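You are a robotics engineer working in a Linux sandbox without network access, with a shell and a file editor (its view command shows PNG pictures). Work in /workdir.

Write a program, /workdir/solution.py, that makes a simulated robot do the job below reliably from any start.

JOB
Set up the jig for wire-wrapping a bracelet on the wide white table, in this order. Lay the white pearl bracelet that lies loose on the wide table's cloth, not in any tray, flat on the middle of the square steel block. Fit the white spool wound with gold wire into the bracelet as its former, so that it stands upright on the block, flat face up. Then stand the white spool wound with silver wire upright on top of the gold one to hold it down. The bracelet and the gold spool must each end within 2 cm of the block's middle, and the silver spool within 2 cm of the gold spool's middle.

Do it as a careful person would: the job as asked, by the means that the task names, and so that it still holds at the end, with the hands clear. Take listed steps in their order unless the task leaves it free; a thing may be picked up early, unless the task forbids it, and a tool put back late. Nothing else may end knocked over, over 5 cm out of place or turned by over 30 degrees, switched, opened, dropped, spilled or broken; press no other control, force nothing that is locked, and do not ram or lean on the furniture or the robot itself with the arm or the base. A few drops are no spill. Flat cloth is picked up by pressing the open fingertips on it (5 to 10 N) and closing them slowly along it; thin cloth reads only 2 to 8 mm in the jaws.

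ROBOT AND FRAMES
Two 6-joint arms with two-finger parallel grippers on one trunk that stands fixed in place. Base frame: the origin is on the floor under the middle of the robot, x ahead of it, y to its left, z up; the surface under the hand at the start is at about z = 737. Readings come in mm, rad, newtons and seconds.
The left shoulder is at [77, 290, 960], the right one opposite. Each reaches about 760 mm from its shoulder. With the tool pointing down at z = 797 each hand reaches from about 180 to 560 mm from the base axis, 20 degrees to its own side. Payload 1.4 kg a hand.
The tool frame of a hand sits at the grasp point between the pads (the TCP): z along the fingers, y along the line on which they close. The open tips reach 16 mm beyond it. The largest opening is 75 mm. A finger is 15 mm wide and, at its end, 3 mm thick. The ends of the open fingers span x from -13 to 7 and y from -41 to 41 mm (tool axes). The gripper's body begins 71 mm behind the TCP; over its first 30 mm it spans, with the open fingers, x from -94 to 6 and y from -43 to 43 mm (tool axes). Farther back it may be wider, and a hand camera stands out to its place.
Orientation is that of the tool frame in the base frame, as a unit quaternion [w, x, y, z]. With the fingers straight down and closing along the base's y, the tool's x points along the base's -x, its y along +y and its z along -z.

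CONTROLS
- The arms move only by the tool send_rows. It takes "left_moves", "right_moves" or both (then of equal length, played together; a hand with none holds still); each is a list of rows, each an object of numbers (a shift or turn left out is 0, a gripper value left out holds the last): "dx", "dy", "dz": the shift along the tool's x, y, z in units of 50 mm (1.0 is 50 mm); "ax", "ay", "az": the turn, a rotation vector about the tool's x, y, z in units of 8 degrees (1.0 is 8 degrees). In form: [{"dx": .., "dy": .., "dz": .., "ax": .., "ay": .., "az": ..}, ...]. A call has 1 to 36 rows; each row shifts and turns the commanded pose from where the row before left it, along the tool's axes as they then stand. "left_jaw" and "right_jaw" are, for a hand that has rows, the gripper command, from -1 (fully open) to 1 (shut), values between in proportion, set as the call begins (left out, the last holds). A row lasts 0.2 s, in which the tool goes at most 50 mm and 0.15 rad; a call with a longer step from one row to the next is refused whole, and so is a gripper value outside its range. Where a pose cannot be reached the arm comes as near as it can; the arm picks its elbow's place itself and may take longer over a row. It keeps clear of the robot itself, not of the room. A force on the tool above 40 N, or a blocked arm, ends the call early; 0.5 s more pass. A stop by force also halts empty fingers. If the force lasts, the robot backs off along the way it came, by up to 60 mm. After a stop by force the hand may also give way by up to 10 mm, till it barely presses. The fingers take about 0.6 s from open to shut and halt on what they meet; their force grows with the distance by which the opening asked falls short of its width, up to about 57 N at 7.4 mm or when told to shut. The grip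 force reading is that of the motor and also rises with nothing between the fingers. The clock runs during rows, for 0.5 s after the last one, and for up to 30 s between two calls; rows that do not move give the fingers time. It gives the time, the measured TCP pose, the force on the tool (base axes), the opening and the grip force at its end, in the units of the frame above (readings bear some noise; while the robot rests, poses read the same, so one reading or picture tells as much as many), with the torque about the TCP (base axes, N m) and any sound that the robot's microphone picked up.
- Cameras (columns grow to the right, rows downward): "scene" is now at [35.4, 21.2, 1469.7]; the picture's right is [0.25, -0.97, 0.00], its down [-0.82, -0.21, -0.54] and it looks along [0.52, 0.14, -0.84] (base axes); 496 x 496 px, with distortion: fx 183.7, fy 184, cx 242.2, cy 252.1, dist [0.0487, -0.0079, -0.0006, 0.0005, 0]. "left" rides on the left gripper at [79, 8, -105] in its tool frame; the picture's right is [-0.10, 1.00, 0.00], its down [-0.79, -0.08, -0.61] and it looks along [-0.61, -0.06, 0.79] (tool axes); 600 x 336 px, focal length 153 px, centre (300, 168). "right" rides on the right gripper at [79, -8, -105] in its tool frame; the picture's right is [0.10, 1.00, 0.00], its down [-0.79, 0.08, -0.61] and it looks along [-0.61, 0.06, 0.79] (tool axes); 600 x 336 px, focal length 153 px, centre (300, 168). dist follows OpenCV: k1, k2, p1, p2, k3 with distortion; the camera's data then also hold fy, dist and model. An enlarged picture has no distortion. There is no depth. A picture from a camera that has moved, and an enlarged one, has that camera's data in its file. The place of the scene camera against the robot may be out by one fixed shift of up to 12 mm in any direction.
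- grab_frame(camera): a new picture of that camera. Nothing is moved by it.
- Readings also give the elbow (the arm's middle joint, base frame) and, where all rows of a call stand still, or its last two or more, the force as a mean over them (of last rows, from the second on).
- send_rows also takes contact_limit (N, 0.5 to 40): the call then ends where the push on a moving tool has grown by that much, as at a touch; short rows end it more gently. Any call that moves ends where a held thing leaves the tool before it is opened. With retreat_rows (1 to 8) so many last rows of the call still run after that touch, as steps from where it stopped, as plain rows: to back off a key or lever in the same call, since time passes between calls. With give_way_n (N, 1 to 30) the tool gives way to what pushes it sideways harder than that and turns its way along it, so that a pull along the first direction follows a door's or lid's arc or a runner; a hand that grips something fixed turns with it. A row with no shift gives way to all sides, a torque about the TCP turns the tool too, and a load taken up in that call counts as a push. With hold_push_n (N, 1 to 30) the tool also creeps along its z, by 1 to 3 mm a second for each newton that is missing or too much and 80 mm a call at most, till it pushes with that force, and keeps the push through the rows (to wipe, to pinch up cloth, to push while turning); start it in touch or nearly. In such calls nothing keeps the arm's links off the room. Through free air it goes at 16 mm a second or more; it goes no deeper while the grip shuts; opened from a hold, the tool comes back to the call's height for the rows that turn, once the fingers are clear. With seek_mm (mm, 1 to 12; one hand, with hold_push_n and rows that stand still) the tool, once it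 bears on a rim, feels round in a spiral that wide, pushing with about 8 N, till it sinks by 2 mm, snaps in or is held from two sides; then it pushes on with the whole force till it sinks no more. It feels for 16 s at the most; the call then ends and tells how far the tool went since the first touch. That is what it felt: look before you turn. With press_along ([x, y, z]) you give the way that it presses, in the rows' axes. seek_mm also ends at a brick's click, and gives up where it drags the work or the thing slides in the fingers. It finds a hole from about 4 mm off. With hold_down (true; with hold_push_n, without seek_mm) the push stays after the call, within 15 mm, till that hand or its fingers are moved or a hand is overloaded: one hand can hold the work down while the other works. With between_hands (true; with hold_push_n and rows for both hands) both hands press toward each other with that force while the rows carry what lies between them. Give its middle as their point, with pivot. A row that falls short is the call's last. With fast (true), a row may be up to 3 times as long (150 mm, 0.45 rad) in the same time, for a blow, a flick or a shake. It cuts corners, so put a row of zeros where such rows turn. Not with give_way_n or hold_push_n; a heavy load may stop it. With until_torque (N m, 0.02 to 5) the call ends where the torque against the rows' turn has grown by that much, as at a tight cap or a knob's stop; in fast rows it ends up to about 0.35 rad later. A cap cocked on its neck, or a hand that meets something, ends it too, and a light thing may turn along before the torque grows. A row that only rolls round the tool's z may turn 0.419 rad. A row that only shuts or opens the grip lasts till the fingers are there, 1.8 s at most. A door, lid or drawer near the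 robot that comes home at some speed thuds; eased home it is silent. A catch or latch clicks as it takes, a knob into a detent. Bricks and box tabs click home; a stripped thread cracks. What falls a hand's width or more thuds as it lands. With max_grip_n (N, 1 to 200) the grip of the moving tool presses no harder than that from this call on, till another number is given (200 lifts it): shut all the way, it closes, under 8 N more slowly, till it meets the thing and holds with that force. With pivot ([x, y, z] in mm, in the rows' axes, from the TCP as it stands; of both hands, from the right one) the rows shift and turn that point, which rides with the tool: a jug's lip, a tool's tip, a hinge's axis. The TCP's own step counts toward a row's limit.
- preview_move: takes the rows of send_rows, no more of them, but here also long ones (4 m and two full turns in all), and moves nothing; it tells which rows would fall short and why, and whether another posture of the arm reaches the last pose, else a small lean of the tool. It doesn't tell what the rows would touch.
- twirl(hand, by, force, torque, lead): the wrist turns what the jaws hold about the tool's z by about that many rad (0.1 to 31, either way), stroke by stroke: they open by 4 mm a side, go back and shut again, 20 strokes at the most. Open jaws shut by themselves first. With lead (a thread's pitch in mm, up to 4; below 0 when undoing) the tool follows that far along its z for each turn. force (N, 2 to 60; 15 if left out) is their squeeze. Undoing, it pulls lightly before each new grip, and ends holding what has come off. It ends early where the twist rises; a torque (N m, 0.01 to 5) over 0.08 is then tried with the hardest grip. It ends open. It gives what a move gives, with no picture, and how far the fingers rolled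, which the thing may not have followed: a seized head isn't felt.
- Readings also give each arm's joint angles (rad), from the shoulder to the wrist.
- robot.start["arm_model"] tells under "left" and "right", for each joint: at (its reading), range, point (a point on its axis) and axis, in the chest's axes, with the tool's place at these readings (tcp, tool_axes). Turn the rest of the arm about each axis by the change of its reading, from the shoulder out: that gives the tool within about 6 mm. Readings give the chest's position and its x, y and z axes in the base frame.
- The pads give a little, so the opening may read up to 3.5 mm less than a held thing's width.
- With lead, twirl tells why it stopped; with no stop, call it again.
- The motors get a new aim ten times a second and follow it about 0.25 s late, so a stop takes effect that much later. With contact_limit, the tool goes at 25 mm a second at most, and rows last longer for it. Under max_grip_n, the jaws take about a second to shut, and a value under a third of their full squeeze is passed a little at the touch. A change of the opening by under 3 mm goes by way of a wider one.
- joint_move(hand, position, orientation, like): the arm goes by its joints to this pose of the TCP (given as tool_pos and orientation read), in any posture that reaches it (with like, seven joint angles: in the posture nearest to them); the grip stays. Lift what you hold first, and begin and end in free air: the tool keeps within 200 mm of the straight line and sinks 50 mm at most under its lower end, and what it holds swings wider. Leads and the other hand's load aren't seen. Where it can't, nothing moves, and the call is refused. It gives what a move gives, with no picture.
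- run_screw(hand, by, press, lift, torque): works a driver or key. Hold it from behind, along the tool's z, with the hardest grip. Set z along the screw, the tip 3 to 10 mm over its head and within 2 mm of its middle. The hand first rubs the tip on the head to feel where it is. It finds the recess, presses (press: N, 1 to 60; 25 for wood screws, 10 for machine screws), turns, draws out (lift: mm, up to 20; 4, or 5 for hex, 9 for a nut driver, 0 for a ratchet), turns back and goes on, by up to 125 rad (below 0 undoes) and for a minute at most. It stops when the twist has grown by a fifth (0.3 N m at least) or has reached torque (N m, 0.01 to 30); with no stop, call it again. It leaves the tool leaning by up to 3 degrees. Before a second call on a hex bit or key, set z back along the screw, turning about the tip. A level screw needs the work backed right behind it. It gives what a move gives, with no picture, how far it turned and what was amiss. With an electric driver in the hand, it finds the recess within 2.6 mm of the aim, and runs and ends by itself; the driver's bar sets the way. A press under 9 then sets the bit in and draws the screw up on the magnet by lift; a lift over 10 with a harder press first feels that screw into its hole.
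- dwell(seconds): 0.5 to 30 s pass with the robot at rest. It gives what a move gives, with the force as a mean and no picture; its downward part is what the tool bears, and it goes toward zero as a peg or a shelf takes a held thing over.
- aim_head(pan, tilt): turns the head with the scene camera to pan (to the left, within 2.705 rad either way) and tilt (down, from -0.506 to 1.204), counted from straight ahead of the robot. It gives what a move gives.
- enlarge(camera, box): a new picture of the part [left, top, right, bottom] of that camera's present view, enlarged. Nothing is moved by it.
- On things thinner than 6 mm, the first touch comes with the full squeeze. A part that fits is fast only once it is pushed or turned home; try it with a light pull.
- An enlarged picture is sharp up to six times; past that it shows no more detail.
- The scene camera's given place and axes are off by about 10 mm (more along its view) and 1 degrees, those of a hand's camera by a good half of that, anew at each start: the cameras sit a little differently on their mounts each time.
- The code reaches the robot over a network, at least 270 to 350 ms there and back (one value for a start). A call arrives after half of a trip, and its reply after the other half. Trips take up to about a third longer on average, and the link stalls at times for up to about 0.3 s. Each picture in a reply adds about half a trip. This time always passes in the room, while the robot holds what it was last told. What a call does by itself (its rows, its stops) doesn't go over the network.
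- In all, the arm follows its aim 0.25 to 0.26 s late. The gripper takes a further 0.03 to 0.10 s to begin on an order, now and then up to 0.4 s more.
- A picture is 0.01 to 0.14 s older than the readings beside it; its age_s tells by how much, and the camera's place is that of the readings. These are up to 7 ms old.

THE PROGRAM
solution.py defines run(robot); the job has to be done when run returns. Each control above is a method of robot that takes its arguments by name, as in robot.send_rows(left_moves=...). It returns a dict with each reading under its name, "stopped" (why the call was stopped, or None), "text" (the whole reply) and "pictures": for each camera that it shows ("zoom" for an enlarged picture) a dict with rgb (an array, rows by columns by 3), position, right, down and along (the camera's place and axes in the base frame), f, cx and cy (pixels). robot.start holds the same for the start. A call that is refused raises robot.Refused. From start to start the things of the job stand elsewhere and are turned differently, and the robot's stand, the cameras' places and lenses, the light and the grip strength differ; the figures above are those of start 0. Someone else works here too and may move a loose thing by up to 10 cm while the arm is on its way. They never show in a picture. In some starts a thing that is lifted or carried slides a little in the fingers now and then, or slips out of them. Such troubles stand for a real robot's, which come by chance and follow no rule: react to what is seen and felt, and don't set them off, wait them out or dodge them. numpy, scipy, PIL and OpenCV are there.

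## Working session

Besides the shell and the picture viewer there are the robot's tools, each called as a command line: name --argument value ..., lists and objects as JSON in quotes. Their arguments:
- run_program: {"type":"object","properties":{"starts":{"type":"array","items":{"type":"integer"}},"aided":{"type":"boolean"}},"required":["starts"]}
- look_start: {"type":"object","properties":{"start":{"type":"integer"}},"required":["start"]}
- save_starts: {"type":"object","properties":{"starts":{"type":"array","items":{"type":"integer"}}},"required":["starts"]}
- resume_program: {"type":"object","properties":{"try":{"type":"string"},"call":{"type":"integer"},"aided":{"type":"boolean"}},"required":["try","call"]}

Start 0 reads:
t: 0.0
left_tool_pos: [309.1, 128.0, 979.2]
left_orientation: [0.002, 0.001, 1.0, 0.003]
left_force: [-0.6, 0.7, -0.1]
left_torque: [-0.01, -0.01, 0.0]
left_grip_width: 75.1
left_gripper_force: 0.0
left_joint angles: [0.534, 0.258, 0.0, 1.536, 1.347, 1.578, 0.532]
left_elbow: [136.4, 255.4, 1217.0]
right_tool_pos: [294.4, -157.2, 1003.6]
right_orientation: [-0.001, 0.001, 1.0, 0.003]
right_force: [0.0, -0.1, 0.2]
right_torque: [0.04, -0.01, -0.01]
right_grip_width: 74.9
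right_gripper_force: 0.0
right_joint angles: [0.471, 0.157, 0.0, 1.56, 1.421, 1.566, 0.473]
right_elbow: [113.4, -276.3, 1222.8]
chest position: [-0.1, 0.1, 960.0]
chest axes: [[1.0, 0.0, 0.0], [0.0, 1.0, 0.0], [0.0, 0.0, 1.0]]
head pan, tilt: [0.255, 1.002]
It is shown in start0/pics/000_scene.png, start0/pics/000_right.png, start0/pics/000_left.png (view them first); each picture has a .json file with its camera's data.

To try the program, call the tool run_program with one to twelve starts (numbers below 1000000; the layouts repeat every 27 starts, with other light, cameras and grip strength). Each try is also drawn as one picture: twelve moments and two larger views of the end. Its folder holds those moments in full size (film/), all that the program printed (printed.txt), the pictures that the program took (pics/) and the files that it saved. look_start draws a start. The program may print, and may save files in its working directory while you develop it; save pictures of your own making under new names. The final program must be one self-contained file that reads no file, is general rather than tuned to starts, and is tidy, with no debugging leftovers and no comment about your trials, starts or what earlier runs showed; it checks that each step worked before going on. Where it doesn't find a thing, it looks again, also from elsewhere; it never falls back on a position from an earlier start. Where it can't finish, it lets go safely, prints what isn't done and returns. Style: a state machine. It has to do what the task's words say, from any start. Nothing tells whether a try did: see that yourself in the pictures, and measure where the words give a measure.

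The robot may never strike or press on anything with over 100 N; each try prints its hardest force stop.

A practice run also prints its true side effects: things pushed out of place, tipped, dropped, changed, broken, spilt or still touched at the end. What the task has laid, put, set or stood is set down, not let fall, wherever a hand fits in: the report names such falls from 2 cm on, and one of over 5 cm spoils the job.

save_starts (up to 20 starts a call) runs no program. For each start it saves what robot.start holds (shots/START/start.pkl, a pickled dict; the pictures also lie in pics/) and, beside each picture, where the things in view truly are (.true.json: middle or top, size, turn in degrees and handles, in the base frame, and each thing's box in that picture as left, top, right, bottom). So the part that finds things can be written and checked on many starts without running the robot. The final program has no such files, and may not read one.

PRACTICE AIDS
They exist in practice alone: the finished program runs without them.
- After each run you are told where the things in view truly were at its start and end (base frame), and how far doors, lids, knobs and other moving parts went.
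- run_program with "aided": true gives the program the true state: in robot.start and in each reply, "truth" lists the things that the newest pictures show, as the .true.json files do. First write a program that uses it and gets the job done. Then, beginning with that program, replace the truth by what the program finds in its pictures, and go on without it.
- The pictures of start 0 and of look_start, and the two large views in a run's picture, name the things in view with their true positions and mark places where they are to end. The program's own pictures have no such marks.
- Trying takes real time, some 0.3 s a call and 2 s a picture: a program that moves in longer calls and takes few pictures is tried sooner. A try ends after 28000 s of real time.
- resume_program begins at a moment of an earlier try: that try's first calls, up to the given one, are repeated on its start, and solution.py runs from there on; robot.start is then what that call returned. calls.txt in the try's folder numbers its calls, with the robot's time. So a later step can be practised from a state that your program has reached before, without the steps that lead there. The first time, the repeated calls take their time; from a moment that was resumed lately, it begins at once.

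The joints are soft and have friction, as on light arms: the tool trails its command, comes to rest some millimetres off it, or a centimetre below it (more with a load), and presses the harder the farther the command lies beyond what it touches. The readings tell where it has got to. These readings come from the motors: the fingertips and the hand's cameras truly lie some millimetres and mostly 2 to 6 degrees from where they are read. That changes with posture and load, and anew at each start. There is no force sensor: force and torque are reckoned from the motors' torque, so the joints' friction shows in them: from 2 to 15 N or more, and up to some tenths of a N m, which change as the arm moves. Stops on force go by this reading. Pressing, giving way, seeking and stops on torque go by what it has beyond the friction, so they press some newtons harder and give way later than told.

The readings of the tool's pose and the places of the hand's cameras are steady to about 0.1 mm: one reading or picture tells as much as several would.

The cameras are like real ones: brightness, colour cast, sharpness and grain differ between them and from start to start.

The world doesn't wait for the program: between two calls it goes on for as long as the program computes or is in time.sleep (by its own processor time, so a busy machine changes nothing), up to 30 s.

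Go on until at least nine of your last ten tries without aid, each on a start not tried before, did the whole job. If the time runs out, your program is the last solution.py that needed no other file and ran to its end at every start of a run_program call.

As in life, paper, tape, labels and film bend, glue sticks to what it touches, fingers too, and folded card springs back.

```bash
cd /workdir; ls -laR . | head -50; cat start0/pics/*.json; nproc; free -g; python3 -c "import cv2, scipy, numpy; print(cv2.__version__, scipy.__version__, numpy.__version__)"; pip list 2>/dev/null
```

```text
.:
total 16
drwxr-xr-x  4 agent agent 4096 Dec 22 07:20 .
drwxr-xr-x 22 root  root  4096 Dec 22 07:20 ..
drwxr-xr-x  2 agent agent 4096 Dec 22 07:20 pics
drwxr-xr-x  3 agent agent 4096 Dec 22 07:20 start0

./pics:
total 8
drwxr-xr-x 2 agent agent 4096 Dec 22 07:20 .
drwxr-xr-x 4 agent agent 4096 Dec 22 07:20 ..

./start0:
total 12
drwxr-xr-x 3 agent agent 4096 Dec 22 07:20 .
drwxr-xr-x 4 agent agent 4096 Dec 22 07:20 ..
drwxr-xr-x 2 agent agent 4096 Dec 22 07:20 pics

./start0/pics:
total 1004
drwxr-xr-x 2 agent agent   4096 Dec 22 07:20 .
drwxr-xr-x 3 agent agent   4096 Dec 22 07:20 ..
-rw-r--r-- 1 agent agent    193 Jan  1  1970 000_left.json
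-rw-r--r-- 1 agent agent 300555 Jan  1  1970 000_left.png
-rw-r--r-- 1 agent agent    196 Jan  1  1970 000_right.json
-rw-r--r-- 1 agent agent 329588 Jan  1  1970 000_right.png
-rw-r--r-- 1 agent agent    273 Jan  1  1970 000_scene.json
-rw-r--r-- 1 agent agent 371852 Jan  1  1970 000_scene.png
{"position": [229.1, 135.6, 1084.4], "right": [0.1, 0.995, 0.0044], "down": [0.7839, -0.0815, 0.6156], "along": [0.6128, -0.0582, -0.7881], "f": 153.0, "cx": 300.0, "cy": 168.0, "age_s": 0.046}{"position": [215.0, -166.1, 1108.0], "right": [-0.0965, 0.9953, 0.0047], "down": [0.7875, 0.0735, 0.6118], "along": [0.6086, 0.0627, -0.791], "f": 153.0, "cx": 300.0, "cy": 168.0, "age_s": 0.042}{"position": [35.4, 21.2, 1469.7], "right": [0.2524, -0.9676, 0.0], "down": [-0.8155, -0.2127, -0.5383], "along": [0.5209, 0.1359, -0.8427], "f": 183.7, "cx": 242.2, "cy": 252.1, "fy": 184.0, "dist": [0.0487, -0.0079, -0.0006, 0.0005, 0], "model": "radial", "age_s": 0.031}2
               total        used        free      shared  buff/cache   available
Mem:               3           0           3           0           0           3
Swap:              0           0           0
4.12.0 1.16.1 2.3.5
```

View /workdir/start0/pics/000_scene.png

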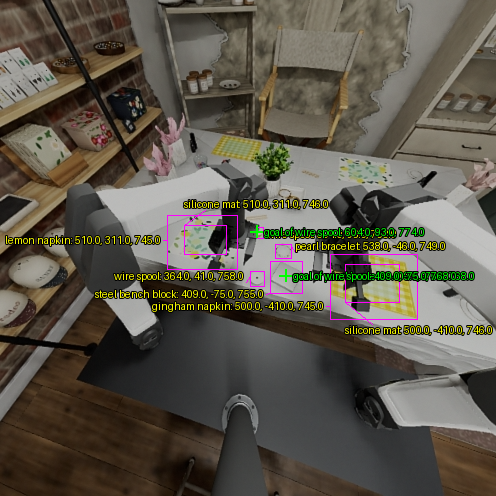

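View /workdir/start0/pics/000_right.png

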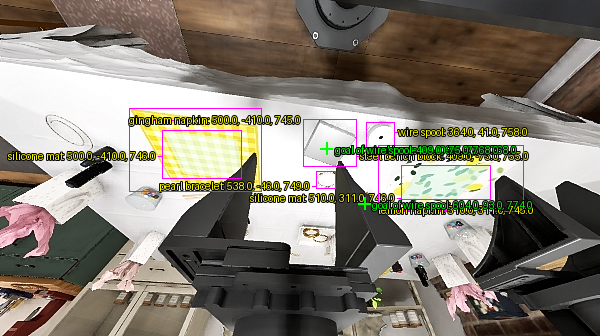

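View /workdir/start0/pics/000_left.png

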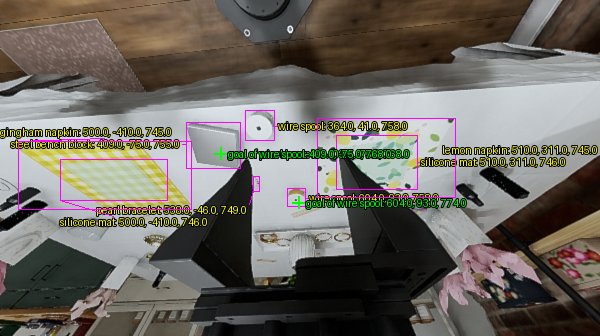

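save_starts --starts '[0,1,2,3,4,5,6,7,8,9,10,11,12,13,14,15,16,17,18,19]'

```text
shots/0: start.pkl, pics/000_scene.true.json, pics/000_right.true.json, pics/000_left.true.json
shots/1: start.pkl, pics/000_scene.true.json, pics/000_right.true.json, pics/000_left.true.json
shots/2: start.pkl, pics/000_scene.true.json, pics/000_right.true.json, pics/000_left.true.json
shots/3: start.pkl, pics/000_scene.true.json, pics/000_right.true.json, pics/000_left.true.json
shots/4: start.pkl, pics/000_scene.true.json, pics/000_right.true.json, pics/000_left.true.json
shots/5: start.pkl, pics/000_scene.true.json, pics/000_right.true.json, pics/000_left.true.json
shots/6: start.pkl, pics/000_scene.true.json, pics/000_right.true.json, pics/000_left.true.json
shots/7: start.pkl, pics/000_scene.true.json, pics/000_right.true.json, pics/000_left.true.json
shots/8: start.pkl, pics/000_scene.true.json, pics/000_right.true.json, pics/000_left.true.json
shots/9: start.pkl, pics/000_scene.true.json, pics/000_right.true.json, pics/000_left.true.json
shots/10: start.pkl, pics/000_scene.true.json, pics/000_right.true.json, pics/000_left.true.json
shots/11: start.pkl, pics/000_scene.true.json, pics/000_right.true.json, pics/000_left.true.json
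shots/12: start.pkl, pics/000_scene.true.json, pics/000_right.true.json, pics/000_left.true.json
shots/13: start.pkl, pics/000_scene.true.json, pics/000_right.true.json, pics/000_left.true.json
shots/14: start.pkl, pics/000_scene.true.json, pics/000_right.true.json, pics/000_left.true.json
shots/15: start.pkl, pics/000_scene.true.json, pics/000_right.true.json, pics/000_left.true.json
shots/16: start.pkl, pics/000_scene.true.json, pics/000_right.true.json, pics/000_left.true.json
shots/17: start.pkl, pics/000_scene.true.json, pics/000_right.true.json, pics/000_left.true.json
shots/18: start.pkl, pics/000_scene.true.json, pics/000_right.true.json, pics/000_left.true.json
shots/19: start.pkl, pics/000_scene.true.json, pics/000_right.true.json, pics/000_left.true.json
```

```bash
cd /workdir; ls shots/0 shots/0/pics; cat shots/0/pics/000_scene.true.json; echo; cat shots/0/pics/000_left.true.json; python3 -c "
import pickle
d=pickle.load(open('shots/0/start.pkl','rb'))
for k,v in d.items():
    if k=='pictures':
        for c,p in v.items(): print(c,{a:(b if a!='rgb' else b.shape) for a,b in p.items()})
    else: print(k,repr(v))
"
```

```text
shots/0:
pics
start.pkl

shots/0/pics:
000_left.json
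000_left.png
000_left.true.json
000_right.json
000_right.png
000_right.true.json
000_scene.json
000_scene.png
000_scene.true.json
{"time_s": 0.0, "things": [{"name": "pearl bracelet", "centre": [538.0, -46.0, 749.0], "size": [74.0, 74.0, 8.0], "yaw": 20.0, "tilt": 0, "foot_top_z": [745.0, 753.0], "box": [275, 244, 291, 258]}, {"name": "steel bench block", "centre": [409.0, -75.0, 755.0], "size": [100.0, 100.0, 20.0], "yaw": 164.0, "tilt": 0, "foot_top_z": [745.0, 765.0], "box": [270, 261, 302, 293]}, {"name": "wire spool", "centre": [604.0, 93.0, 758.0], "size": [56.0, 56.0, 26.0], "yaw": -98.0, "tilt": 0, "foot_top_z": [745.0, 771.0], "box": [257, 227, 263, 238]}, {"name": "wire spool", "centre": [364.0, 41.0, 758.0], "size": [56.0, 56.0, 26.0], "yaw": 161.0, "tilt": 0, "foot_top_z": [745.0, 771.0], "box": [250, 271, 264, 286]}, {"name": "silicone mat", "centre": [510.0, 311.0, 746.0], "size": [150.0, 190.0, 2.0], "yaw": 7.0, "tilt": 0, "foot_top_z": [745.0, 747.0], "box": [184, 225, 226, 254]}, {"name": "lemon napkin", "centre": [510.0, 311.0, 745.0], "corners": [[636.0, 458.0, 745.0], [391.0, 464.0, 745.0], [384.0, 164.0, 745.0], [629.0, 158.0, 745.0]], "top_z": 745.0, "own_corners": [[384.0, 164.0, 745.0], [629.0, 158.0, 745.0], [636.0, 458.0, 745.0], [391.0, 464.0, 745.0]], "lies_open": 1.0, "box": [167, 215, 237, 269]}, {"name": "silicone mat", "centre": [500.0, -410.0, 746.0], "size": [150.0, 190.0, 2.0], "yaw": -1.0, "tilt": 0, "foot_top_z": [745.0, 747.0], "box": [345, 264, 399, 302]}, {"name": "gingham napkin", "centre": [500.0, -410.0, 745.0], "corners": [[626.0, -263.0, 745.0], [381.0, -257.0, 745.0], [374.0, -557.0, 745.0], [619.0, -563.0, 745.0]], "top_z": 745.0, "own_corners": [[374.0, -557.0, 745.0], [619.0, -563.0, 745.0], [626.0, -263.0, 745.0], [381.0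, -257.0, 745.0]], "lies_open": 1.0, "box": [330, 254, 417, 319]}]}
{"time_s": 0.0, "things": [{"name": "pearl bracelet", "centre": [538.0, -46.0, 749.0], "size": [74.0, 74.0, 8.0], "yaw": 20.0, "tilt": 0, "foot_top_z": [745.0, 753.0], "box": [253, 176, 259, 191]}, {"name": "steel bench block", "centre": [409.0, -75.0, 755.0], "size": [100.0, 100.0, 20.0], "yaw": 164.0, "tilt": 0, "foot_top_z": [745.0, 765.0], "box": [186, 122, 240, 168]}, {"name": "wire spool", "centre": [604.0, 93.0, 758.0], "size": [56.0, 56.0, 26.0], "yaw": -98.0, "tilt": 0, "foot_top_z": [745.0, 771.0], "box": [287, 188, 305, 206]}, {"name": "wire spool", "centre": [364.0, 41.0, 758.0], "size": [56.0, 56.0, 26.0], "yaw": 161.0, "tilt": 0, "foot_top_z": [745.0, 771.0], "box": [245, 110, 274, 140]}, {"name": "silicone mat", "centre": [510.0, 311.0, 746.0], "size": [150.0, 190.0, 2.0], "yaw": 7.0, "tilt": 0, "foot_top_z": [745.0, 747.0], "box": [336, 135, 417, 189]}, {"name": "lemon napkin", "centre": [510.0, 311.0, 745.0], "corners": [[636.0, 458.0, 745.0], [391.0, 464.0, 745.0], [384.0, 164.0, 745.0], [629.0, 158.0, 745.0]], "top_z": 745.0, "own_corners": [[384.0, 164.0, 745.0], [629.0, 158.0, 745.0], [636.0, 458.0, 745.0], [391.0, 464.0, 745.0]], "lies_open": 1.0, "box": [317, 118, 455, 197]}, {"name": "silicone mat", "centre": [500.0, -410.0, 746.0], "size": [150.0, 190.0, 2.0], "yaw": -1.0, "tilt": 0, "foot_top_z": [745.0, 747.0], "box": [60, 159, 167, 200]}, {"name": "gingham napkin", "centre": [500.0, -410.0, 745.0], "corners": [[626.0, -263.0, 745.0], [381.0, -257.0, 745.0], [374.0, -557.0, 745.0], [619.0, -563.0, 745.0]], "top_z": 745.0, "own_corners": [[374.0, -557.0, 745.0], [619.0, -563.0, 745.0], [626.0, -263.0, 745.0], [381.0, -257.0, 745.0]], "lies_open": 1.0, "box": [18, 141, 191, 209]}]}stopped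 None
text 't: 0.0\nleft_tool_pos: [309.1, 128.0, 979.2]\nleft_orientation: [0.002, 0.001, 1.0, 0.003]\nleft_force: [-0.6, 0.7, -0.1]\nleft_torque: [-0.01, -0.01, 0.0]\nleft_grip_width: 75.1\nleft_gripper_force: 0.0\nleft_joint angles: [0.534, 0.258, 0.0, 1.536, 1.347, 1.578, 0.532]\nleft_elbow: [136.4, 255.4, 1217.0]\nright_tool_pos: [294.4, -157.2, 1003.6]\nright_orientation: [-0.001, 0.001, 1.0, 0.003]\nright_force: [0.0, -0.1, 0.2]\nright_torque: [0.04, -0.01, -0.01]\nright_grip_width: 74.9\nright_gripper_force: 0.0\nright_joint angles: [0.471, 0.157, 0.0, 1.56, 1.421, 1.566, 0.473]\nright_elbow: [113.4, -276.3, 1222.8]\nchest position: [-0.1, 0.1, 960.0]\nchest axes: [[1.0, 0.0, 0.0], [0.0, 1.0, 0.0], [0.0, 0.0, 1.0]]\nhead pan, tilt: [0.255, 1.002]'
t 0.0
left_tool_pos [309.1, 128.0, 979.2]
left_orientation [0.002, 0.001, 1.0, 0.003]
left_force [-0.6, 0.7, -0.1]
left_torque [-0.01, -0.01, 0.0]
left_grip_width 75.1
left_gripper_force 0.0
left_joint angles [0.534, 0.258, 0.0, 1.536, 1.347, 1.578, 0.532]
left_elbow [136.4, 255.4, 1217.0]
right_tool_pos [294.4, -157.2, 1003.6]
right_orientation [-0.001, 0.001, 1.0, 0.003]
right_force [0.0, -0.1, 0.2]
right_torque [0.04, -0.01, -0.01]
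right_grip_width 74.9
right_gripper_force 0.0
right_joint angles [0.471, 0.157, 0.0, 1.56, 1.421, 1.566, 0.473]
right_elbow [113.4, -276.3, 1222.8]
chest position [-0.1, 0.1, 960.0]
chest axes [[1.0, 0.0, 0.0], [0.0, 1.0, 0.0], [0.0, 0.0, 1.0]]
head pan, tilt [0.255, 1.002]
scene {'position': array([  35.4,   21.2, 1469.7]), 'right': array([ 0.2524, -0.9676,  0.    ]), 'down': array([-0.8155, -0.2127, -0.5383]), 'along': array([ 0.5209,  0.1359, -0.8427]), 'f': 183.7, 'cx': 242.2, 'cy': 252.1, 'fy': 184.0, 'dist': array([ 0.0487, -0.0079, -0.0006,  0.0005,  0.    ]), 'model': 'radial', 'age_s': 0.031, 'rgb': (496, 496, 3)}
right {'position': array([ 215. , -166.1, 1108. ]), 'right': array([-0.0965,  0.9953,  0.0047]), 'down': array([0.7875, 0.0735, 0.6118]), 'along': array([ 0.6086,  0.0627, -0.791 ]), 'f': 153.0, 'cx': 300.0, 'cy': 168.0, 'age_s': 0.042, 'rgb': (336, 600, 3)}
left {'position': array([ 229.1,  135.6, 1084.4]), 'right': array([0.1   , 0.995 , 0.0044]), 'down': array([ 0.7839, -0.0815,  0.6156]), 'along': array([ 0.6128, -0.0582, -0.7881]), 'f': 153.0, 'cx': 300.0, 'cy': 168.0, 'age_s': 0.046, 'rgb': (336, 600, 3)}
arm_model {'left': {'at': [0.53459, 0.25761, 0.0, 1.53572, 1.3467, 1.57708, 0.53215], 'range': [[-2.58309, 3.01942], [-1.53589, 2.05949], [0.0, 0.0], [0.03491, 3.05433], [-1.53589, 1.53589], [0.03491, 3.10669], [-2.05949, 2.05949]], 'point': [[60.0, 300.0, -40.9], [77.2, 289.8, 0.0], [77.2, 289.8, 0.0], [135.1, 255.5, 255.3], [352.1, 127.0, 259.7], [386.2, 106.9, 185.8], [352.3, 127.1, 150.4]], 'axis': [[0.0, 0.0, -1.0], [0.5095, 0.8604, 0.0], [0.0, 0.0, 0.0], [0.5095, 0.8604, 0.0], [0.5095, 0.8604, 0.0], [0.8604, -0.5095, 0.0015], [-0.0045, -0.0047, 1.0]], 'slides': [False, False, False, False, False, False, False], 'tcp': [308.9, 127.9, 19.2],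 'tool_axes': [[-1.0, 0.0026, -0.0045], [0.0025, 1.0, 0.0047], [0.0045, 0.0047, -1.0]]}, 'right': {'at': [0.47124, 0.1576, 0.0, 1.5612, 1.42105, 1.56539, 0.47211], 'range': [[-2.58309, 3.01942], [-1.53589, 2.05949], [0.0, 0.0], [0.03491, 3.05433], [-1.53589, 1.53589], [0.03491, 3.10669], [-2.05949, 2.05949]], 'point': [[60.0, -300.0, -40.9], [77.8, -290.9, 0.0], [77.8, -290.9, 0.0], [114.7, -272.1, 260.7], [338.6, -158.1, 283.9], [373.9, -140.1, 210.0], [338.6, -157.8, 174.6]], 'axis': [[0.0, 0.0, 1.0], [-0.4539, 0.891, 0.0], [0.0, 0.0, 0.0], [-0.4539, 0.891, 0.0], [-0.4539, 0.891, 0.0], [-0.891, -0.4539, -0.0016], [-0.001, 0.0056, -1.0]], 'slides': [False, False, False, False, False, False, False], 'tcp': [294.5, -157.1, 43.7], 'tool_axes': [[-1.0, 0.001, 0.001], [0.001, 1.0, 0.0056], [-0.001, 0.0056, -1.0]]}}
```

save_starts --starts '[20,21,22,23,24,25,26]'

```text
shots/20: start.pkl, pics/000_scene.true.json, pics/000_right.true.json, pics/000_left.true.json
shots/21: start.pkl, pics/000_scene.true.json, pics/000_right.true.json, pics/000_left.true.json
shots/22: start.pkl, pics/000_scene.true.json, pics/000_right.true.json, pics/000_left.true.json
shots/23: start.pkl, pics/000_scene.true.json, pics/000_right.true.json, pics/000_left.true.json
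shots/24: start.pkl, pics/000_scene.true.json, pics/000_right.true.json, pics/000_left.true.json
shots/25: start.pkl, pics/000_scene.true.json, pics/000_right.true.json, pics/000_left.true.json
shots/26: start.pkl, pics/000_scene.true.json, pics/000_right.true.json, pics/000_left.true.json
```

```bash
cd /workdir; cat > tab.py <<'E'
import json,pickle,glob
import numpy as np
for s in range(27):
    th={}
    for c in ['scene','left','right']:
        for t in json.load(open(f'shots/{s}/pics/000_{c}.true.json'))['things']:
            th[(t['name'],tuple(t['centre']))]=t
    d=pickle.load(open(f'shots/{s}/start.pkl','rb'))
    print(s,'head',d['head pan, tilt'],'L',d['left_tool_pos'],'R',d['right_tool_pos'], 'chest', d['chest position'], d['pictures']['scene']['position'])
    for k,t in sorted(th.items()):
        if 'napkin' in k[0]: continue
        print('    ',k[0],t['centre'],t.get('size'),t.get('yaw'),t.get('tilt'))
E
python3 tab.py
```

```text
0 head [0.255, 1.002] L [309.1, 128.0, 979.2] R [294.4, -157.2, 1003.6] chest [-0.1, 0.1, 960.0] [  35.4   21.2 1469.7]
     pearl bracelet [538.0, -46.0, 749.0] [74.0, 74.0, 8.0] 20.0 0
     silicone mat [500.0, -410.0, 746.0] [150.0, 190.0, 2.0] -1.0 0
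     silicone mat [510.0, 311.0, 746.0] [150.0, 190.0, 2.0] 7.0 0
     steel bench block [409.0, -75.0, 755.0] [100.0, 100.0, 20.0] 164.0 0
     wire spool [364.0, 41.0, 758.0] [56.0, 56.0, 26.0] 161.0 0
     wire spool [604.0, 93.0, 758.0] [56.0, 56.0, 26.0] -98.0 0
1 head [-0.086, 1.082] L [342.4, 196.8, 961.9] R [350.0, -504.5, 923.2] chest [0.0, 0.1, 960.1] [  30.7   -6.6 1463.4]
     clear tub [740.0, -611.0, 770.0] [88.0, 88.0, 50.0] 0.0 0
     necklace cord [511.0, -706.0, 746.0] None None None
     pearl bracelet [545.0, -122.0, 749.0] [74.0, 74.0, 8.0] -147.0 0
     resin bottle cap [557.0, -635.0, 806.0] [19.0, 19.0, 22.0] -17.0 0
     silicone mat [550.0, -360.0, 746.0] [150.0, 190.0, 2.0] -1.0 0
     silicone mat [560.0, 361.0, 746.0] [150.0, 190.0, 2.0] 7.0 0
     small resin bottle [557.0, -635.0, 770.0] [28.0, 27.0, 50.0] -17.0 0
     steel bench block [590.0, 13.0, 755.0] [100.0, 100.0, 20.0] -89.0 0
     stirring stick [731.0, -451.0, 746.0] [10.0, 110.0, 2.0] 13.0 0
     stirring stick [747.0, -448.0, 746.0] [10.0, 110.0, 2.0] 13.0 0
     ultraviolet torch [614.0, -687.0, 790.0] [35.0, 35.0, 90.0] 48.0 0
     wire spool [480.0, 147.0, 758.0] [56.0, 56.0, 26.0] 19.0 0
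     wire spool [601.0, 155.0, 758.0] [56.0, 56.0, 26.0] 156.0 0
2 head [0.028, 1.189] L [287.0, 171.4, 993.2] R [365.3, -476.5, 923.5] chest [0.0, 0.1, 960.0] [  20.9    1.8 1455.7]
     clear tub [640.0, -561.0, 770.0] [88.0, 88.0, 50.0] 0.0 0
     necklace cord [411.0, -656.0, 746.0] None None None
     pearl bracelet [547.0, -69.0, 749.0] [74.0, 74.0, 8.0] 142.0 0
     resin bottle cap [457.0, -585.0, 806.0] [19.0, 19.0, 22.0] -17.0 0
     silicone mat [450.0, -310.0, 746.0] [150.0, 190.0, 2.0] -1.0 0
     silicone mat [460.0, 411.0, 746.0] [150.0, 190.0, 2.0] 7.0 0
     small resin bottle [457.0, -585.0, 770.0] [28.0, 27.0, 50.0] -17.0 0
     steel bench block [435.0, 87.0, 755.0] [100.0, 100.0, 20.0] 165.0 0
     stirring stick [631.0, -401.0, 746.0] [10.0, 110.0, 2.0] 13.0 0
     stirring stick [647.0, -398.0, 746.0] [10.0, 110.0, 2.0] 13.0 0
     tissue pompom [622.0, -757.0, 862.0] [171.0, 111.0, 226.0] -20.0 0
     ultraviolet torch [514.0, -637.0, 790.0] [35.0, 35.0, 90.0] 48.0 0
     wire spool [306.0, 92.0, 758.0] [56.0, 56.0, 26.0] 74.0 0
     wire spool [530.0, 210.0, 758.0] [56.0, 56.0, 26.0] 145.0 0
3 head [0.0, 0.843] L [300.2, 144.3, 986.4] R [373.2, -125.0, 927.9] chest [0.1, 0.2, 960.0] [  50.5   -0.  1484.1]
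     pearl bracelet [452.0, -118.0, 749.0] [74.0, 74.0, 8.0] -126.0 0
     silicone mat [450.0, -360.0, 746.0] [150.0, 190.0, 2.0] -1.0 0
     silicone mat [460.0, 361.0, 746.0] [150.0, 190.0, 2.0] 7.0 0
     steel bench block [586.0, 6.0, 755.0] [100.0, 100.0, 20.0] 176.0 0
     stirring stick [647.0, 163.0, 746.0] [10.0, 110.0, 2.0] 25.0 0
     stirring stick [662.0, 170.0, 746.0] [10.0, 110.0, 2.0] 25.0 0
     wire spool [411.0, 6.0, 758.0] [56.0, 56.0, 26.0] -142.0 0
     wire spool [461.0, 125.0, 758.0] [56.0, 56.0, 26.0] 70.0 0
4 head [0.002, 1.141] L [359.5, 163.4, 928.2] R [363.2, -152.5, 928.0] chest [-0.2, -0.1, 960.1] [2.5400e+01 1.0000e-01 1.4589e+03]
     pearl bracelet [552.0, -123.0, 749.0] [74.0, 74.0, 8.0] -166.0 0
     silicone mat [450.0, -410.0, 746.0] [150.0, 190.0, 2.0] -1.0 0
     silicone mat [460.0, 311.0, 746.0] [150.0, 190.0, 2.0] 7.0 0
     steel bench block [383.0, -52.0, 755.0] [100.0, 100.0, 20.0] -108.0 0
     stirring stick [647.0, 113.0, 746.0] [10.0, 110.0, 2.0] 25.0 0
     stirring stick [662.0, 120.0, 746.0] [10.0, 110.0, 2.0] 25.0 0
     wire spool [389.0, 101.0, 758.0] [56.0, 56.0, 26.0] -164.0 0
     wire spool [495.0, 90.0, 758.0] [56.0, 56.0, 26.0] -180.0 0
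5 head [0.309, 0.974] L [288.0, 167.9, 1016.1] R [280.1, -434.9, 958.7] chest [-0.2, -0.1, 960.2] [  36.4   26.4 1472.3]
     necklace cord [461.0, -656.0, 746.0] None None None
     pearl bracelet [391.0, 2.0, 749.0] [74.0, 74.0, 8.0] 66.0 0
     resin bottle cap [507.0, -585.0, 806.0] [19.0, 19.0, 22.0] -17.0 0
     silicone mat [500.0, -310.0, 746.0] [150.0, 190.0, 2.0] -1.0 0
     silicone mat [510.0, 411.0, 746.0] [150.0, 190.0, 2.0] 7.0 0
     small resin bottle [507.0, -585.0, 770.0] [28.0, 27.0, 50.0] -17.0 0
     steel bench block [525.0, 60.0, 755.0] [100.0, 100.0, 20.0] -4.0 0
     ultraviolet torch [564.0, -637.0, 790.0] [35.0, 35.0, 90.0] 48.0 0
     wire spool [406.0, 133.0, 758.0] [56.0, 56.0, 26.0] 91.0 0
     wire spool [623.0, 51.0, 758.0] [56.0, 56.0, 26.0] 77.0 0
6 head [-0.103, 1.079] L [290.4, 166.1, 1021.8] R [310.1, -120.8, 979.2] chest [0.1, 0.1, 960.1] [  31.    -7.9 1463.6]
     pearl bracelet [410.0, -130.0, 749.0] [74.0, 74.0, 8.0] -59.0 0
     silicone mat [500.0, -360.0, 746.0] [150.0, 190.0, 2.0] -1.0 0
     silicone mat [510.0, 361.0, 746.0] [150.0, 190.0, 2.0] 7.0 0
     steel bench block [559.0, -50.0, 755.0] [100.0, 100.0, 20.0] 169.0 0
     wire spool [436.0, 153.0, 758.0] [56.0, 56.0, 26.0] 56.0 0
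     wire spool [625.0, 118.0, 758.0] [56.0, 56.0, 26.0] -82.0 0
7 head [0.122, 0.902] L [310.2, 122.1, 977.6] R [266.9, -453.8, 973.2] chest [0.2, 0.2, 959.9] [  45.6   11.2 1478.6]
     necklace cord [461.0, -706.0, 746.0] None None None
     pearl bracelet [462.0, -152.0, 749.0] [74.0, 74.0, 8.0] 150.0 0
     resin bottle cap [507.0, -635.0, 806.0] [19.0, 19.0, 22.0] -17.0 0
     silicone mat [500.0, -360.0, 746.0] [150.0, 190.0, 2.0] -1.0 0
     silicone mat [510.0, 361.0, 746.0] [150.0, 190.0, 2.0] 7.0 0
     small resin bottle [507.0, -635.0, 770.0] [28.0, 27.0, 50.0] -17.0 0
     steel bench block [611.0, -68.0, 755.0] [100.0, 100.0, 20.0] -24.0 0
     ultraviolet torch [564.0, -687.0, 790.0] [35.0, 35.0, 90.0] 48.0 0
     ultraviolet torch button [564.0, -687.0, 838.0] None None None
     wire spool [427.0, 121.0, 758.0] [56.0, 56.0, 26.0] 39.0 0
     wire spool [560.0, 170.0, 758.0] [56.0, 56.0, 26.0] -69.0 0
8 head [-0.091, 0.791] L [258.4, 83.0, 989.7] R [386.2, -201.9, 927.7] chest [0.1, -0.0, 959.9] [  53.6   -9.2 1489.3]
     pearl bracelet [426.0, -145.0, 749.0] [74.0, 74.0, 8.0] 153.0 0
     silicone mat [500.0, -360.0, 746.0] [150.0, 190.0, 2.0] -1.0 0
     steel bench block [574.0, -28.0, 755.0] [100.0, 100.0, 20.0] 180.0 0
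     stirring stick [681.0, -451.0, 746.0] [10.0, 110.0, 2.0] 13.0 0
     stirring stick [697.0, -448.0, 746.0] [10.0, 110.0, 2.0] 13.0 0
     wire spool [407.0, 61.0, 758.0] [56.0, 56.0, 26.0] 171.0 0
     wire spool [688.0, 52.0, 758.0] [56.0, 56.0, 26.0] -130.0 0
9 head [-0.045, 0.965] L [310.9, 123.0, 967.7] R [368.5, -138.9, 928.0] chest [-0.0, -0.0, 960.1] [  41.1   -4.  1472.9]
     pearl bracelet [402.0, -106.0, 749.0] [74.0, 74.0, 8.0] 142.0 0
     silicone mat [500.0, -360.0, 746.0] [150.0, 190.0, 2.0] -1.0 0
     silicone mat [510.0, 361.0, 746.0] [150.0, 190.0, 2.0] 7.0 0
     steel bench block [616.0, -56.0, 755.0] [100.0, 100.0, 20.0] 126.0 0
     stirring stick [697.0, 163.0, 746.0] [10.0, 110.0, 2.0] 25.0 0
     wire spool [411.0, 93.0, 758.0] [56.0, 56.0, 26.0] 14.0 0
     wire spool [524.0, 170.0, 758.0] [56.0, 56.0, 26.0] 14.0 0
10 head [-0.15, 1.035] L [298.0, 145.4, 1008.2] R [323.1, -85.3, 929.2] chest [-0.1, 0.1, 960.1] [  34.3  -12.  1467. ]
     pearl bracelet [411.0, -94.0, 749.0] [74.0, 74.0, 8.0] 24.0 0
     silicone mat [450.0, -310.0, 746.0] [150.0, 190.0, 2.0] -1.0 0
     silicone mat [460.0, 411.0, 746.0] [150.0, 190.0, 2.0] 7.0 0
     steel bench block [554.0, 10.0, 755.0] [100.0, 100.0, 20.0] 124.0 0
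     stirring stick [647.0, 213.0, 746.0] [10.0, 110.0, 2.0] 25.0 0
     wire spool [417.0, 63.0, 758.0] [56.0, 56.0, 26.0] 62.0 0
     wire spool [446.0, 188.0, 758.0] [56.0, 56.0, 26.0] 142.0 0
11 head [0.323, 1.014] L [345.6, 191.0, 954.7] R [315.5, -106.2, 954.0] chest [0.0, 0.2, 960.2] [  32.8   26.3 1468.7]
     pearl bracelet [364.0, -112.0, 749.0] [74.0, 74.0, 8.0] 86.0 0
     silicone mat [500.0, -360.0, 746.0] [150.0, 190.0, 2.0] -1.0 0
     silicone mat [510.0, 361.0, 746.0] [150.0, 190.0, 2.0] 7.0 0
     steel bench block [540.0, 18.0, 755.0] [100.0, 100.0, 20.0] -162.0 0
     stirring stick [697.0, 163.0, 746.0] [10.0, 110.0, 2.0] 25.0 0
     stirring stick [712.0, 170.0, 746.0] [10.0, 110.0, 2.0] 25.0 0
     wire spool [354.0, 134.0, 758.0] [56.0, 56.0, 26.0] 129.0 0
     wire spool [548.0, 134.0, 758.0] [56.0, 56.0, 26.0] 128.0 0
12 head [0.106, 0.925] L [301.8, 142.2, 1012.3] R [331.9, -515.6, 929.2] chest [-0.1, -0.0, 959.8] [  43.9    9.6 1476.5]
     necklace cord [511.0, -706.0, 746.0] None None None
     pearl bracelet [573.0, -140.0, 749.0] [74.0, 74.0, 8.0] -165.0 0
     resin bottle cap [557.0, -635.0, 806.0] [19.0, 19.0, 22.0] -17.0 0
     silicone mat [550.0, -360.0, 746.0] [150.0, 190.0, 2.0] -1.0 0
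     silicone mat [560.0, 361.0, 746.0] [150.0, 190.0, 2.0] 7.0 0
     small resin bottle [557.0, -635.0, 770.0] [28.0, 27.0, 50.0] -17.0 0
     steel bench block [474.0, 27.0, 755.0] [100.0, 100.0, 20.0] 30.0 0
     stirring stick [731.0, -451.0, 746.0] [10.0, 110.0, 2.0] 13.0 0
     ultraviolet torch [614.0, -687.0, 790.0] [35.0, 35.0, 90.0] 48.0 0
     wire spool [470.0, 159.0, 758.0] [56.0, 56.0, 26.0] 8.0 0
     wire spool [631.0, 14.0, 758.0] [56.0, 56.0, 26.0] -49.0 0
13 head [0.213, 1.161] L [335.2, 209.2, 927.7] R [362.0, -155.5, 928.0] chest [-0.0, -0.1, 959.9] [  22.    14.6 1457.5]
     jet lighter [778.0, -286.0, 799.0] [32.0, 59.0, 108.0] 93.0 0
     pearl bracelet [427.0, -117.0, 749.0] [74.0, 74.0, 8.0] -122.0 0
     silicone mat [450.0, -360.0, 746.0] [150.0, 190.0, 2.0] -1.0 0
     silicone mat [460.0, 361.0, 746.0] [150.0, 190.0, 2.0] 7.0 0
     steel bench block [557.0, 28.0, 755.0] [100.0, 100.0, 20.0] -100.0 0
     stirring stick [631.0, -451.0, 746.0] [10.0, 110.0, 2.0] 13.0 0
     stirring stick [647.0, -448.0, 746.0] [10.0, 110.0, 2.0] 13.0 0
     stirring stick [647.0, 163.0, 746.0] [10.0, 110.0, 2.0] 25.0 0
     stirring stick [662.0, 170.0, 746.0] [10.0, 110.0, 2.0] 25.0 0
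     wire spool [314.0, 60.0, 758.0] [56.0, 56.0, 26.0] 57.0 0
     wire spool [411.0, 146.0, 758.0] [56.0, 56.0, 26.0] -171.0 0
14 head [-0.311, 0.942] L [316.8, 100.1, 928.6] R [255.0, -475.7, 1014.1] chest [-0.2, 0.1, 959.9] [  38.8  -27.2 1475. ]
     necklace cord [411.0, -756.0, 746.0] None None None
     pearl bracelet [582.0, -204.0, 749.0] [74.0, 74.0, 8.0] 12.0 0
     resin bottle cap [457.0, -685.0, 806.0] [19.0, 19.0, 22.0] -17.0 0
     silicone mat [450.0, -410.0, 746.0] [150.0, 190.0, 2.0] -1.0 0
     silicone mat [460.0, 311.0, 746.0] [150.0, 190.0, 2.0] 7.0 0
     small resin bottle [457.0, -685.0, 770.0] [28.0, 27.0, 50.0] -17.0 0
     steel bench block [495.0, -63.0, 755.0] [100.0, 100.0, 20.0] 61.0 0
     stirring stick [647.0, 113.0, 746.0] [10.0, 110.0, 2.0] 25.0 0
     stirring stick [662.0, 120.0, 746.0] [10.0, 110.0, 2.0] 25.0 0
     ultraviolet torch [514.0, -737.0, 790.0] [35.0, 35.0, 90.0] 48.0 0
     wire spool [302.0, 96.0, 758.0] [56.0, 56.0, 26.0] -111.0 0
     wire spool [541.0, 63.0, 758.0] [56.0, 56.0, 26.0] 139.0 0
15 head [0.061, 1.1] L [310.9, 122.0, 983.6] R [301.3, -139.5, 995.3] chest [0.1, -0.2, 960.0] [  29.2    4.6 1462. ]
     pearl bracelet [416.0, -150.0, 749.0] [74.0, 74.0, 8.0] -133.0 0
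     silicone mat [450.0, -360.0, 746.0] [150.0, 190.0, 2.0] -1.0 0
     silicone mat [460.0, 361.0, 746.0] [150.0, 190.0, 2.0] 7.0 0
     steel bench block [589.0, -6.0, 755.0] [100.0, 100.0, 20.0] 162.0 0
     stirring stick [647.0, 163.0, 746.0] [10.0, 110.0, 2.0] 25.0 0
     stirring stick [662.0, 170.0, 746.0] [10.0, 110.0, 2.0] 25.0 0
     wire spool [318.0, 49.0, 758.0] [56.0, 56.0, 26.0] -24.0 0
     wire spool [512.0, 145.0, 758.0] [56.0, 56.0, 26.0] -16.0 0
16 head [0.044, 1.04] L [257.8, 89.6, 998.9] R [291.6, -160.9, 1017.9] chest [-0.0, -0.1, 960.0] [  34.7    3.4 1466.6]
     pearl bracelet [561.0, -133.0, 749.0] [74.0, 74.0, 8.0] 80.0 0
     silicone mat [500.0, -360.0, 746.0] [150.0, 190.0, 2.0] -1.0 0
     steel bench block [393.0, -52.0, 755.0] [100.0, 100.0, 20.0] 27.0 0
     wire spool [500.0, 161.0, 758.0] [56.0, 56.0, 26.0] 57.0 0
     wire spool [519.0, 6.0, 758.0] [56.0, 56.0, 26.0] 118.0 0
17 head [0.068, 1.161] L [361.8, 160.0, 928.4] R [333.8, -207.1, 960.3] chest [0.1, 0.0, 960.1] [  23.5    4.8 1457.6]
     pearl bracelet [407.0, -144.0, 749.0] [74.0, 74.0, 8.0] -1.0 0
     silicone mat [500.0, -410.0, 746.0] [150.0, 190.0, 2.0] -1.0 0
     silicone mat [510.0, 311.0, 746.0] [150.0, 190.0, 2.0] 7.0 0
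     steel bench block [612.0, -81.0, 755.0] [100.0, 100.0, 20.0] -131.0 0
     stirring stick [697.0, 113.0, 746.0] [10.0, 110.0, 2.0] 25.0 0
     stirring stick [712.0, 120.0, 746.0] [10.0, 110.0, 2.0] 25.0 0
     wire spool [466.0, 62.0, 758.0] [56.0, 56.0, 26.0] -151.0 0
     wire spool [596.0, 42.0, 758.0] [56.0, 56.0, 26.0] 79.0 0
18 head [0.227, 0.848] L [313.5, 117.7, 971.2] R [296.9, -152.3, 984.3] chest [0.0, -0.2, 960.1] [  47.7   21.6 1483.6]
     pearl bracelet [601.0, -153.0, 749.0] [74.0, 74.0, 8.0] 160.0 0
     silicone mat [500.0, -360.0, 746.0] [150.0, 190.0, 2.0] -1.0 0
     silicone mat [510.0, 361.0, 746.0] [150.0, 190.0, 2.0] 7.0 0
     steel bench block [469.0, -54.0, 755.0] [100.0, 100.0, 20.0] 44.0 0
     stirring stick [697.0, 163.0, 746.0] [10.0, 110.0, 2.0] 25.0 0
     wire spool [490.0, 100.0, 758.0] [56.0, 56.0, 26.0] -27.0 0
     wire spool [628.0, 32.0, 758.0] [56.0, 56.0, 26.0] 128.0 0
19 head [0.12, 1.201] L [370.7, 137.7, 928.4] R [263.1, -464.7, 995.0] chest [-0.1, 0.1, 960.0] [  19.3    7.9 1454.9]
     necklace cord [411.0, -706.0, 746.0] None None None
     pearl bracelet [561.0, -153.0, 749.0] [74.0, 74.0, 8.0] 61.0 0
     silicone mat [450.0, -360.0, 746.0] [150.0, 190.0, 2.0] -1.0 0
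     silicone mat [460.0, 361.0, 746.0] [150.0, 190.0, 2.0] 7.0 0
     small resin bottle [457.0, -635.0, 770.0] [28.0, 27.0, 50.0] -17.0 0
     steel bench block [346.0, -18.0, 755.0] [100.0, 100.0, 20.0] 3.0 0
     stirring stick [631.0, -451.0, 746.0] [10.0, 110.0, 2.0] 13.0 0
     stirring stick [647.0, 163.0, 746.0] [10.0, 110.0, 2.0] 25.0 0
     stirring stick [662.0, 170.0, 746.0] [10.0, 110.0, 2.0] 25.0 0
     ultraviolet torch [514.0, -687.0, 790.0] [35.0, 35.0, 90.0] 48.0 0
     wire spool [432.0, 154.0, 758.0] [56.0, 56.0, 26.0] -110.0 0
     wire spool [555.0, 11.0, 758.0] [56.0, 56.0, 26.0] -30.0 0
20 head [0.194, 1.171] L [301.8, 252.1, 967.3] R [263.9, -67.4, 975.8] chest [-0.0, 0.1, 960.1] [  21.4   13.2 1456.9]
     pearl bracelet [322.0, -35.0, 749.0] [74.0, 74.0, 8.0] 74.0 0
     silicone mat [450.0, -310.0, 746.0] [150.0, 190.0, 2.0] -1.0 0
     silicone mat [460.0, 411.0, 746.0] [150.0, 190.0, 2.0] 7.0 0
     steel bench block [572.0, 0.0, 755.0] [100.0, 100.0, 20.0] -175.0 0
     stirring stick [647.0, 213.0, 746.0] [10.0, 110.0, 2.0] 25.0 0
     stirring stick [662.0, 220.0, 746.0] [10.0, 110.0, 2.0] 25.0 0
     wire spool [361.0, 154.0, 758.0] [56.0, 56.0, 26.0] -173.0 0
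     wire spool [496.0, 206.0, 758.0] [56.0, 56.0, 26.0] 156.0 0
21 head [-0.251, 0.897] L [323.0, 81.2, 958.3] R [294.9, -155.7, 972.5] chest [-0.0, 0.0, 960.0] [  43.6  -23.  1479. ]
     pearl bracelet [418.0, -163.0, 749.0] [74.0, 74.0, 8.0] 12.0 0
     silicone mat [450.0, -410.0, 746.0] [150.0, 190.0, 2.0] -1.0 0
     silicone mat [460.0, 311.0, 746.0] [150.0, 190.0, 2.0] 7.0 0
     steel bench block [574.0, -118.0, 755.0] [100.0, 100.0, 20.0] -108.0 0
     stirring stick [647.0, 113.0, 746.0] [10.0, 110.0, 2.0] 25.0 0
     stirring stick [662.0, 120.0, 746.0] [10.0, 110.0, 2.0] 25.0 0
     wire spool [427.0, -23.0, 758.0] [56.0, 56.0, 26.0] -82.0 0
     wire spool [533.0, 27.0, 758.0] [56.0, 56.0, 26.0] 30.0 0
22 head [0.073, 1.051] L [347.1, 190.4, 949.7] R [362.5, -154.1, 928.0] chest [0.1, 0.0, 960.0] [  33.7    5.9 1465.9]
     jet lighter [778.0, -286.0, 799.0] [32.0, 59.0, 108.0] 93.0 0
     pearl bracelet [469.0, -133.0, 749.0] [74.0, 74.0, 8.0] 112.0 0
     silicone mat [450.0, -360.0, 746.0] [150.0, 190.0, 2.0] -1.0 0
     silicone mat [460.0, 361.0, 746.0] [150.0, 190.0, 2.0] 7.0 0
     steel bench block [433.0, -10.0, 755.0] [100.0, 100.0, 20.0] 72.0 0
     stirring stick [631.0, -451.0, 746.0] [10.0, 110.0, 2.0] 13.0 0
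     stirring stick [647.0, -448.0, 746.0] [10.0, 110.0, 2.0] 13.0 0
     stirring stick [647.0, 163.0, 746.0] [10.0, 110.0, 2.0] 25.0 0
     stirring stick [662.0, 170.0, 746.0] [10.0, 110.0, 2.0] 25.0 0
     wire spool [369.0, 119.0, 758.0] [56.0, 56.0, 26.0] 55.0 0
     wire spool [567.0, 23.0, 758.0] [56.0, 56.0, 26.0] 81.0 0
23 head [0.223, 0.997] L [366.6, 207.8, 962.5] R [308.6, -128.0, 997.8] chest [0.1, 0.0, 960.1] [  36.5   18.8 1470.2]
     pearl bracelet [413.0, -103.0, 749.0] [74.0, 74.0, 8.0] -178.0 0
     silicone mat [500.0, -310.0, 746.0] [150.0, 190.0, 2.0] -1.0 0
     silicone mat [510.0, 411.0, 746.0] [150.0, 190.0, 2.0] 7.0 0
     steel bench block [565.0, -39.0, 755.0] [100.0, 100.0, 20.0] -142.0 0
     stirring stick [697.0, 213.0, 746.0] [10.0, 110.0, 2.0] 25.0 0
     stirring stick [712.0, 220.0, 746.0] [10.0, 110.0, 2.0] 25.0 0
     wire spool [431.0, 168.0, 758.0] [56.0, 56.0, 26.0] -146.0 0
     wire spool [624.0, 158.0, 758.0] [56.0, 56.0, 26.0] 156.0 0
24 head [0.194, 0.969] L [366.5, 146.6, 928.2] R [370.6, -134.2, 927.9] chest [0.2, 0.1, 960.0] [  39.3   16.9 1472.7]
     pearl bracelet [444.0, -148.0, 749.0] [74.0, 74.0, 8.0] -81.0 0
     silicone mat [500.0, -360.0, 746.0] [150.0, 190.0, 2.0] -1.0 0
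     silicone mat [510.0, 361.0, 746.0] [150.0, 190.0, 2.0] 7.0 0
     steel bench block [566.0, -107.0, 755.0] [100.0, 100.0, 20.0] -104.0 0
     stirring stick [697.0, 163.0, 746.0] [10.0, 110.0, 2.0] 25.0 0
     stirring stick [712.0, 170.0, 746.0] [10.0, 110.0, 2.0] 25.0 0
     wire spool [503.0, 116.0, 758.0] [56.0, 56.0, 26.0] 91.0 0
     wire spool [605.0, 45.0, 758.0] [56.0, 56.0, 26.0] 96.0 0
25 head [-0.03, 0.998] L [370.4, 128.0, 928.3] R [257.7, -469.9, 1012.8] chest [-0.2, 0.0, 960.2] [  38.3   -2.6 1470. ]
     necklace cord [461.0, -756.0, 746.0] None None None
     pearl bracelet [609.0, -189.0, 749.0] [74.0, 74.0, 8.0] 114.0 0
     resin bottle cap [507.0, -685.0, 806.0] [19.0, 19.0, 22.0] -17.0 0
     silicone mat [500.0, -410.0, 746.0] [150.0, 190.0, 2.0] -1.0 0
     silicone mat [510.0, 311.0, 746.0] [150.0, 190.0, 2.0] 7.0 0
     small resin bottle [507.0, -685.0, 770.0] [28.0, 27.0, 50.0] -17.0 0
     steel bench block [457.0, -33.0, 755.0] [100.0, 100.0, 20.0] 110.0 0
     stirring stick [697.0, 113.0, 746.0] [10.0, 110.0, 2.0] 25.0 0
     stirring stick [712.0, 120.0, 746.0] [10.0, 110.0, 2.0] 25.0 0
     wire spool [499.0, 104.0, 758.0] [56.0, 56.0, 26.0] 150.0 0
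     wire spool [602.0, 46.0, 758.0] [56.0, 56.0, 26.0] 46.0 0
26 head [-0.161, 1.176] L [295.3, 154.5, 991.0] R [272.5, -448.2, 979.2] chest [0.1, -0.1, 960.1] [  21.6  -10.9 1455.6]
     necklace cord [461.0, -706.0, 746.0] None None None
     pearl bracelet [419.0, -64.0, 749.0] [74.0, 74.0, 8.0] -45.0 0
     resin bottle cap [507.0, -635.0, 806.0] [19.0, 19.0, 22.0] -17.0 0
     silicone mat [500.0, -360.0, 746.0] [150.0, 190.0, 2.0] -1.0 0
     silicone mat [510.0, 361.0, 746.0] [150.0, 190.0, 2.0] 7.0 0
     small resin bottle [507.0, -635.0, 770.0] [28.0, 27.0, 50.0] -17.0 0
     steel bench block [545.0, -26.0, 755.0] [100.0, 100.0, 20.0] -177.0 0
     ultraviolet torch [564.0, -687.0, 790.0] [35.0, 35.0, 90.0] 48.0 0
     wire spool [395.0, 59.0, 758.0] [56.0, 56.0, 26.0] -80.0 0
     wire spool [607.0, 160.0, 758.0] [56.0, 56.0, 26.0] -175.0 0
```

```bash
cd /workdir; mkdir -p v; cat > mont.py <<'E'
import pickle,cv2,numpy as np
ims=[]
for s in range(12):
    d=pickle.load(open(f'shots/{s}/start.pkl','rb'))
    im=d['pictures']['scene']['rgb'][130:350,100:420]
    im=cv2.resize(im,None,fx=2,fy=2,interpolation=cv2.INTER_CUBIC)
    cv2.putText(im,str(s),(5,25),0,1,(255,0,0),2)
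    ims.append(im)
m=np.vstack([np.hstack(ims[i*3:i*3+3]) for i in range(4)])
cv2.imwrite('v/m.png',m[...,::-1])
E
python3 mont.py
```

```text
(no output)
```

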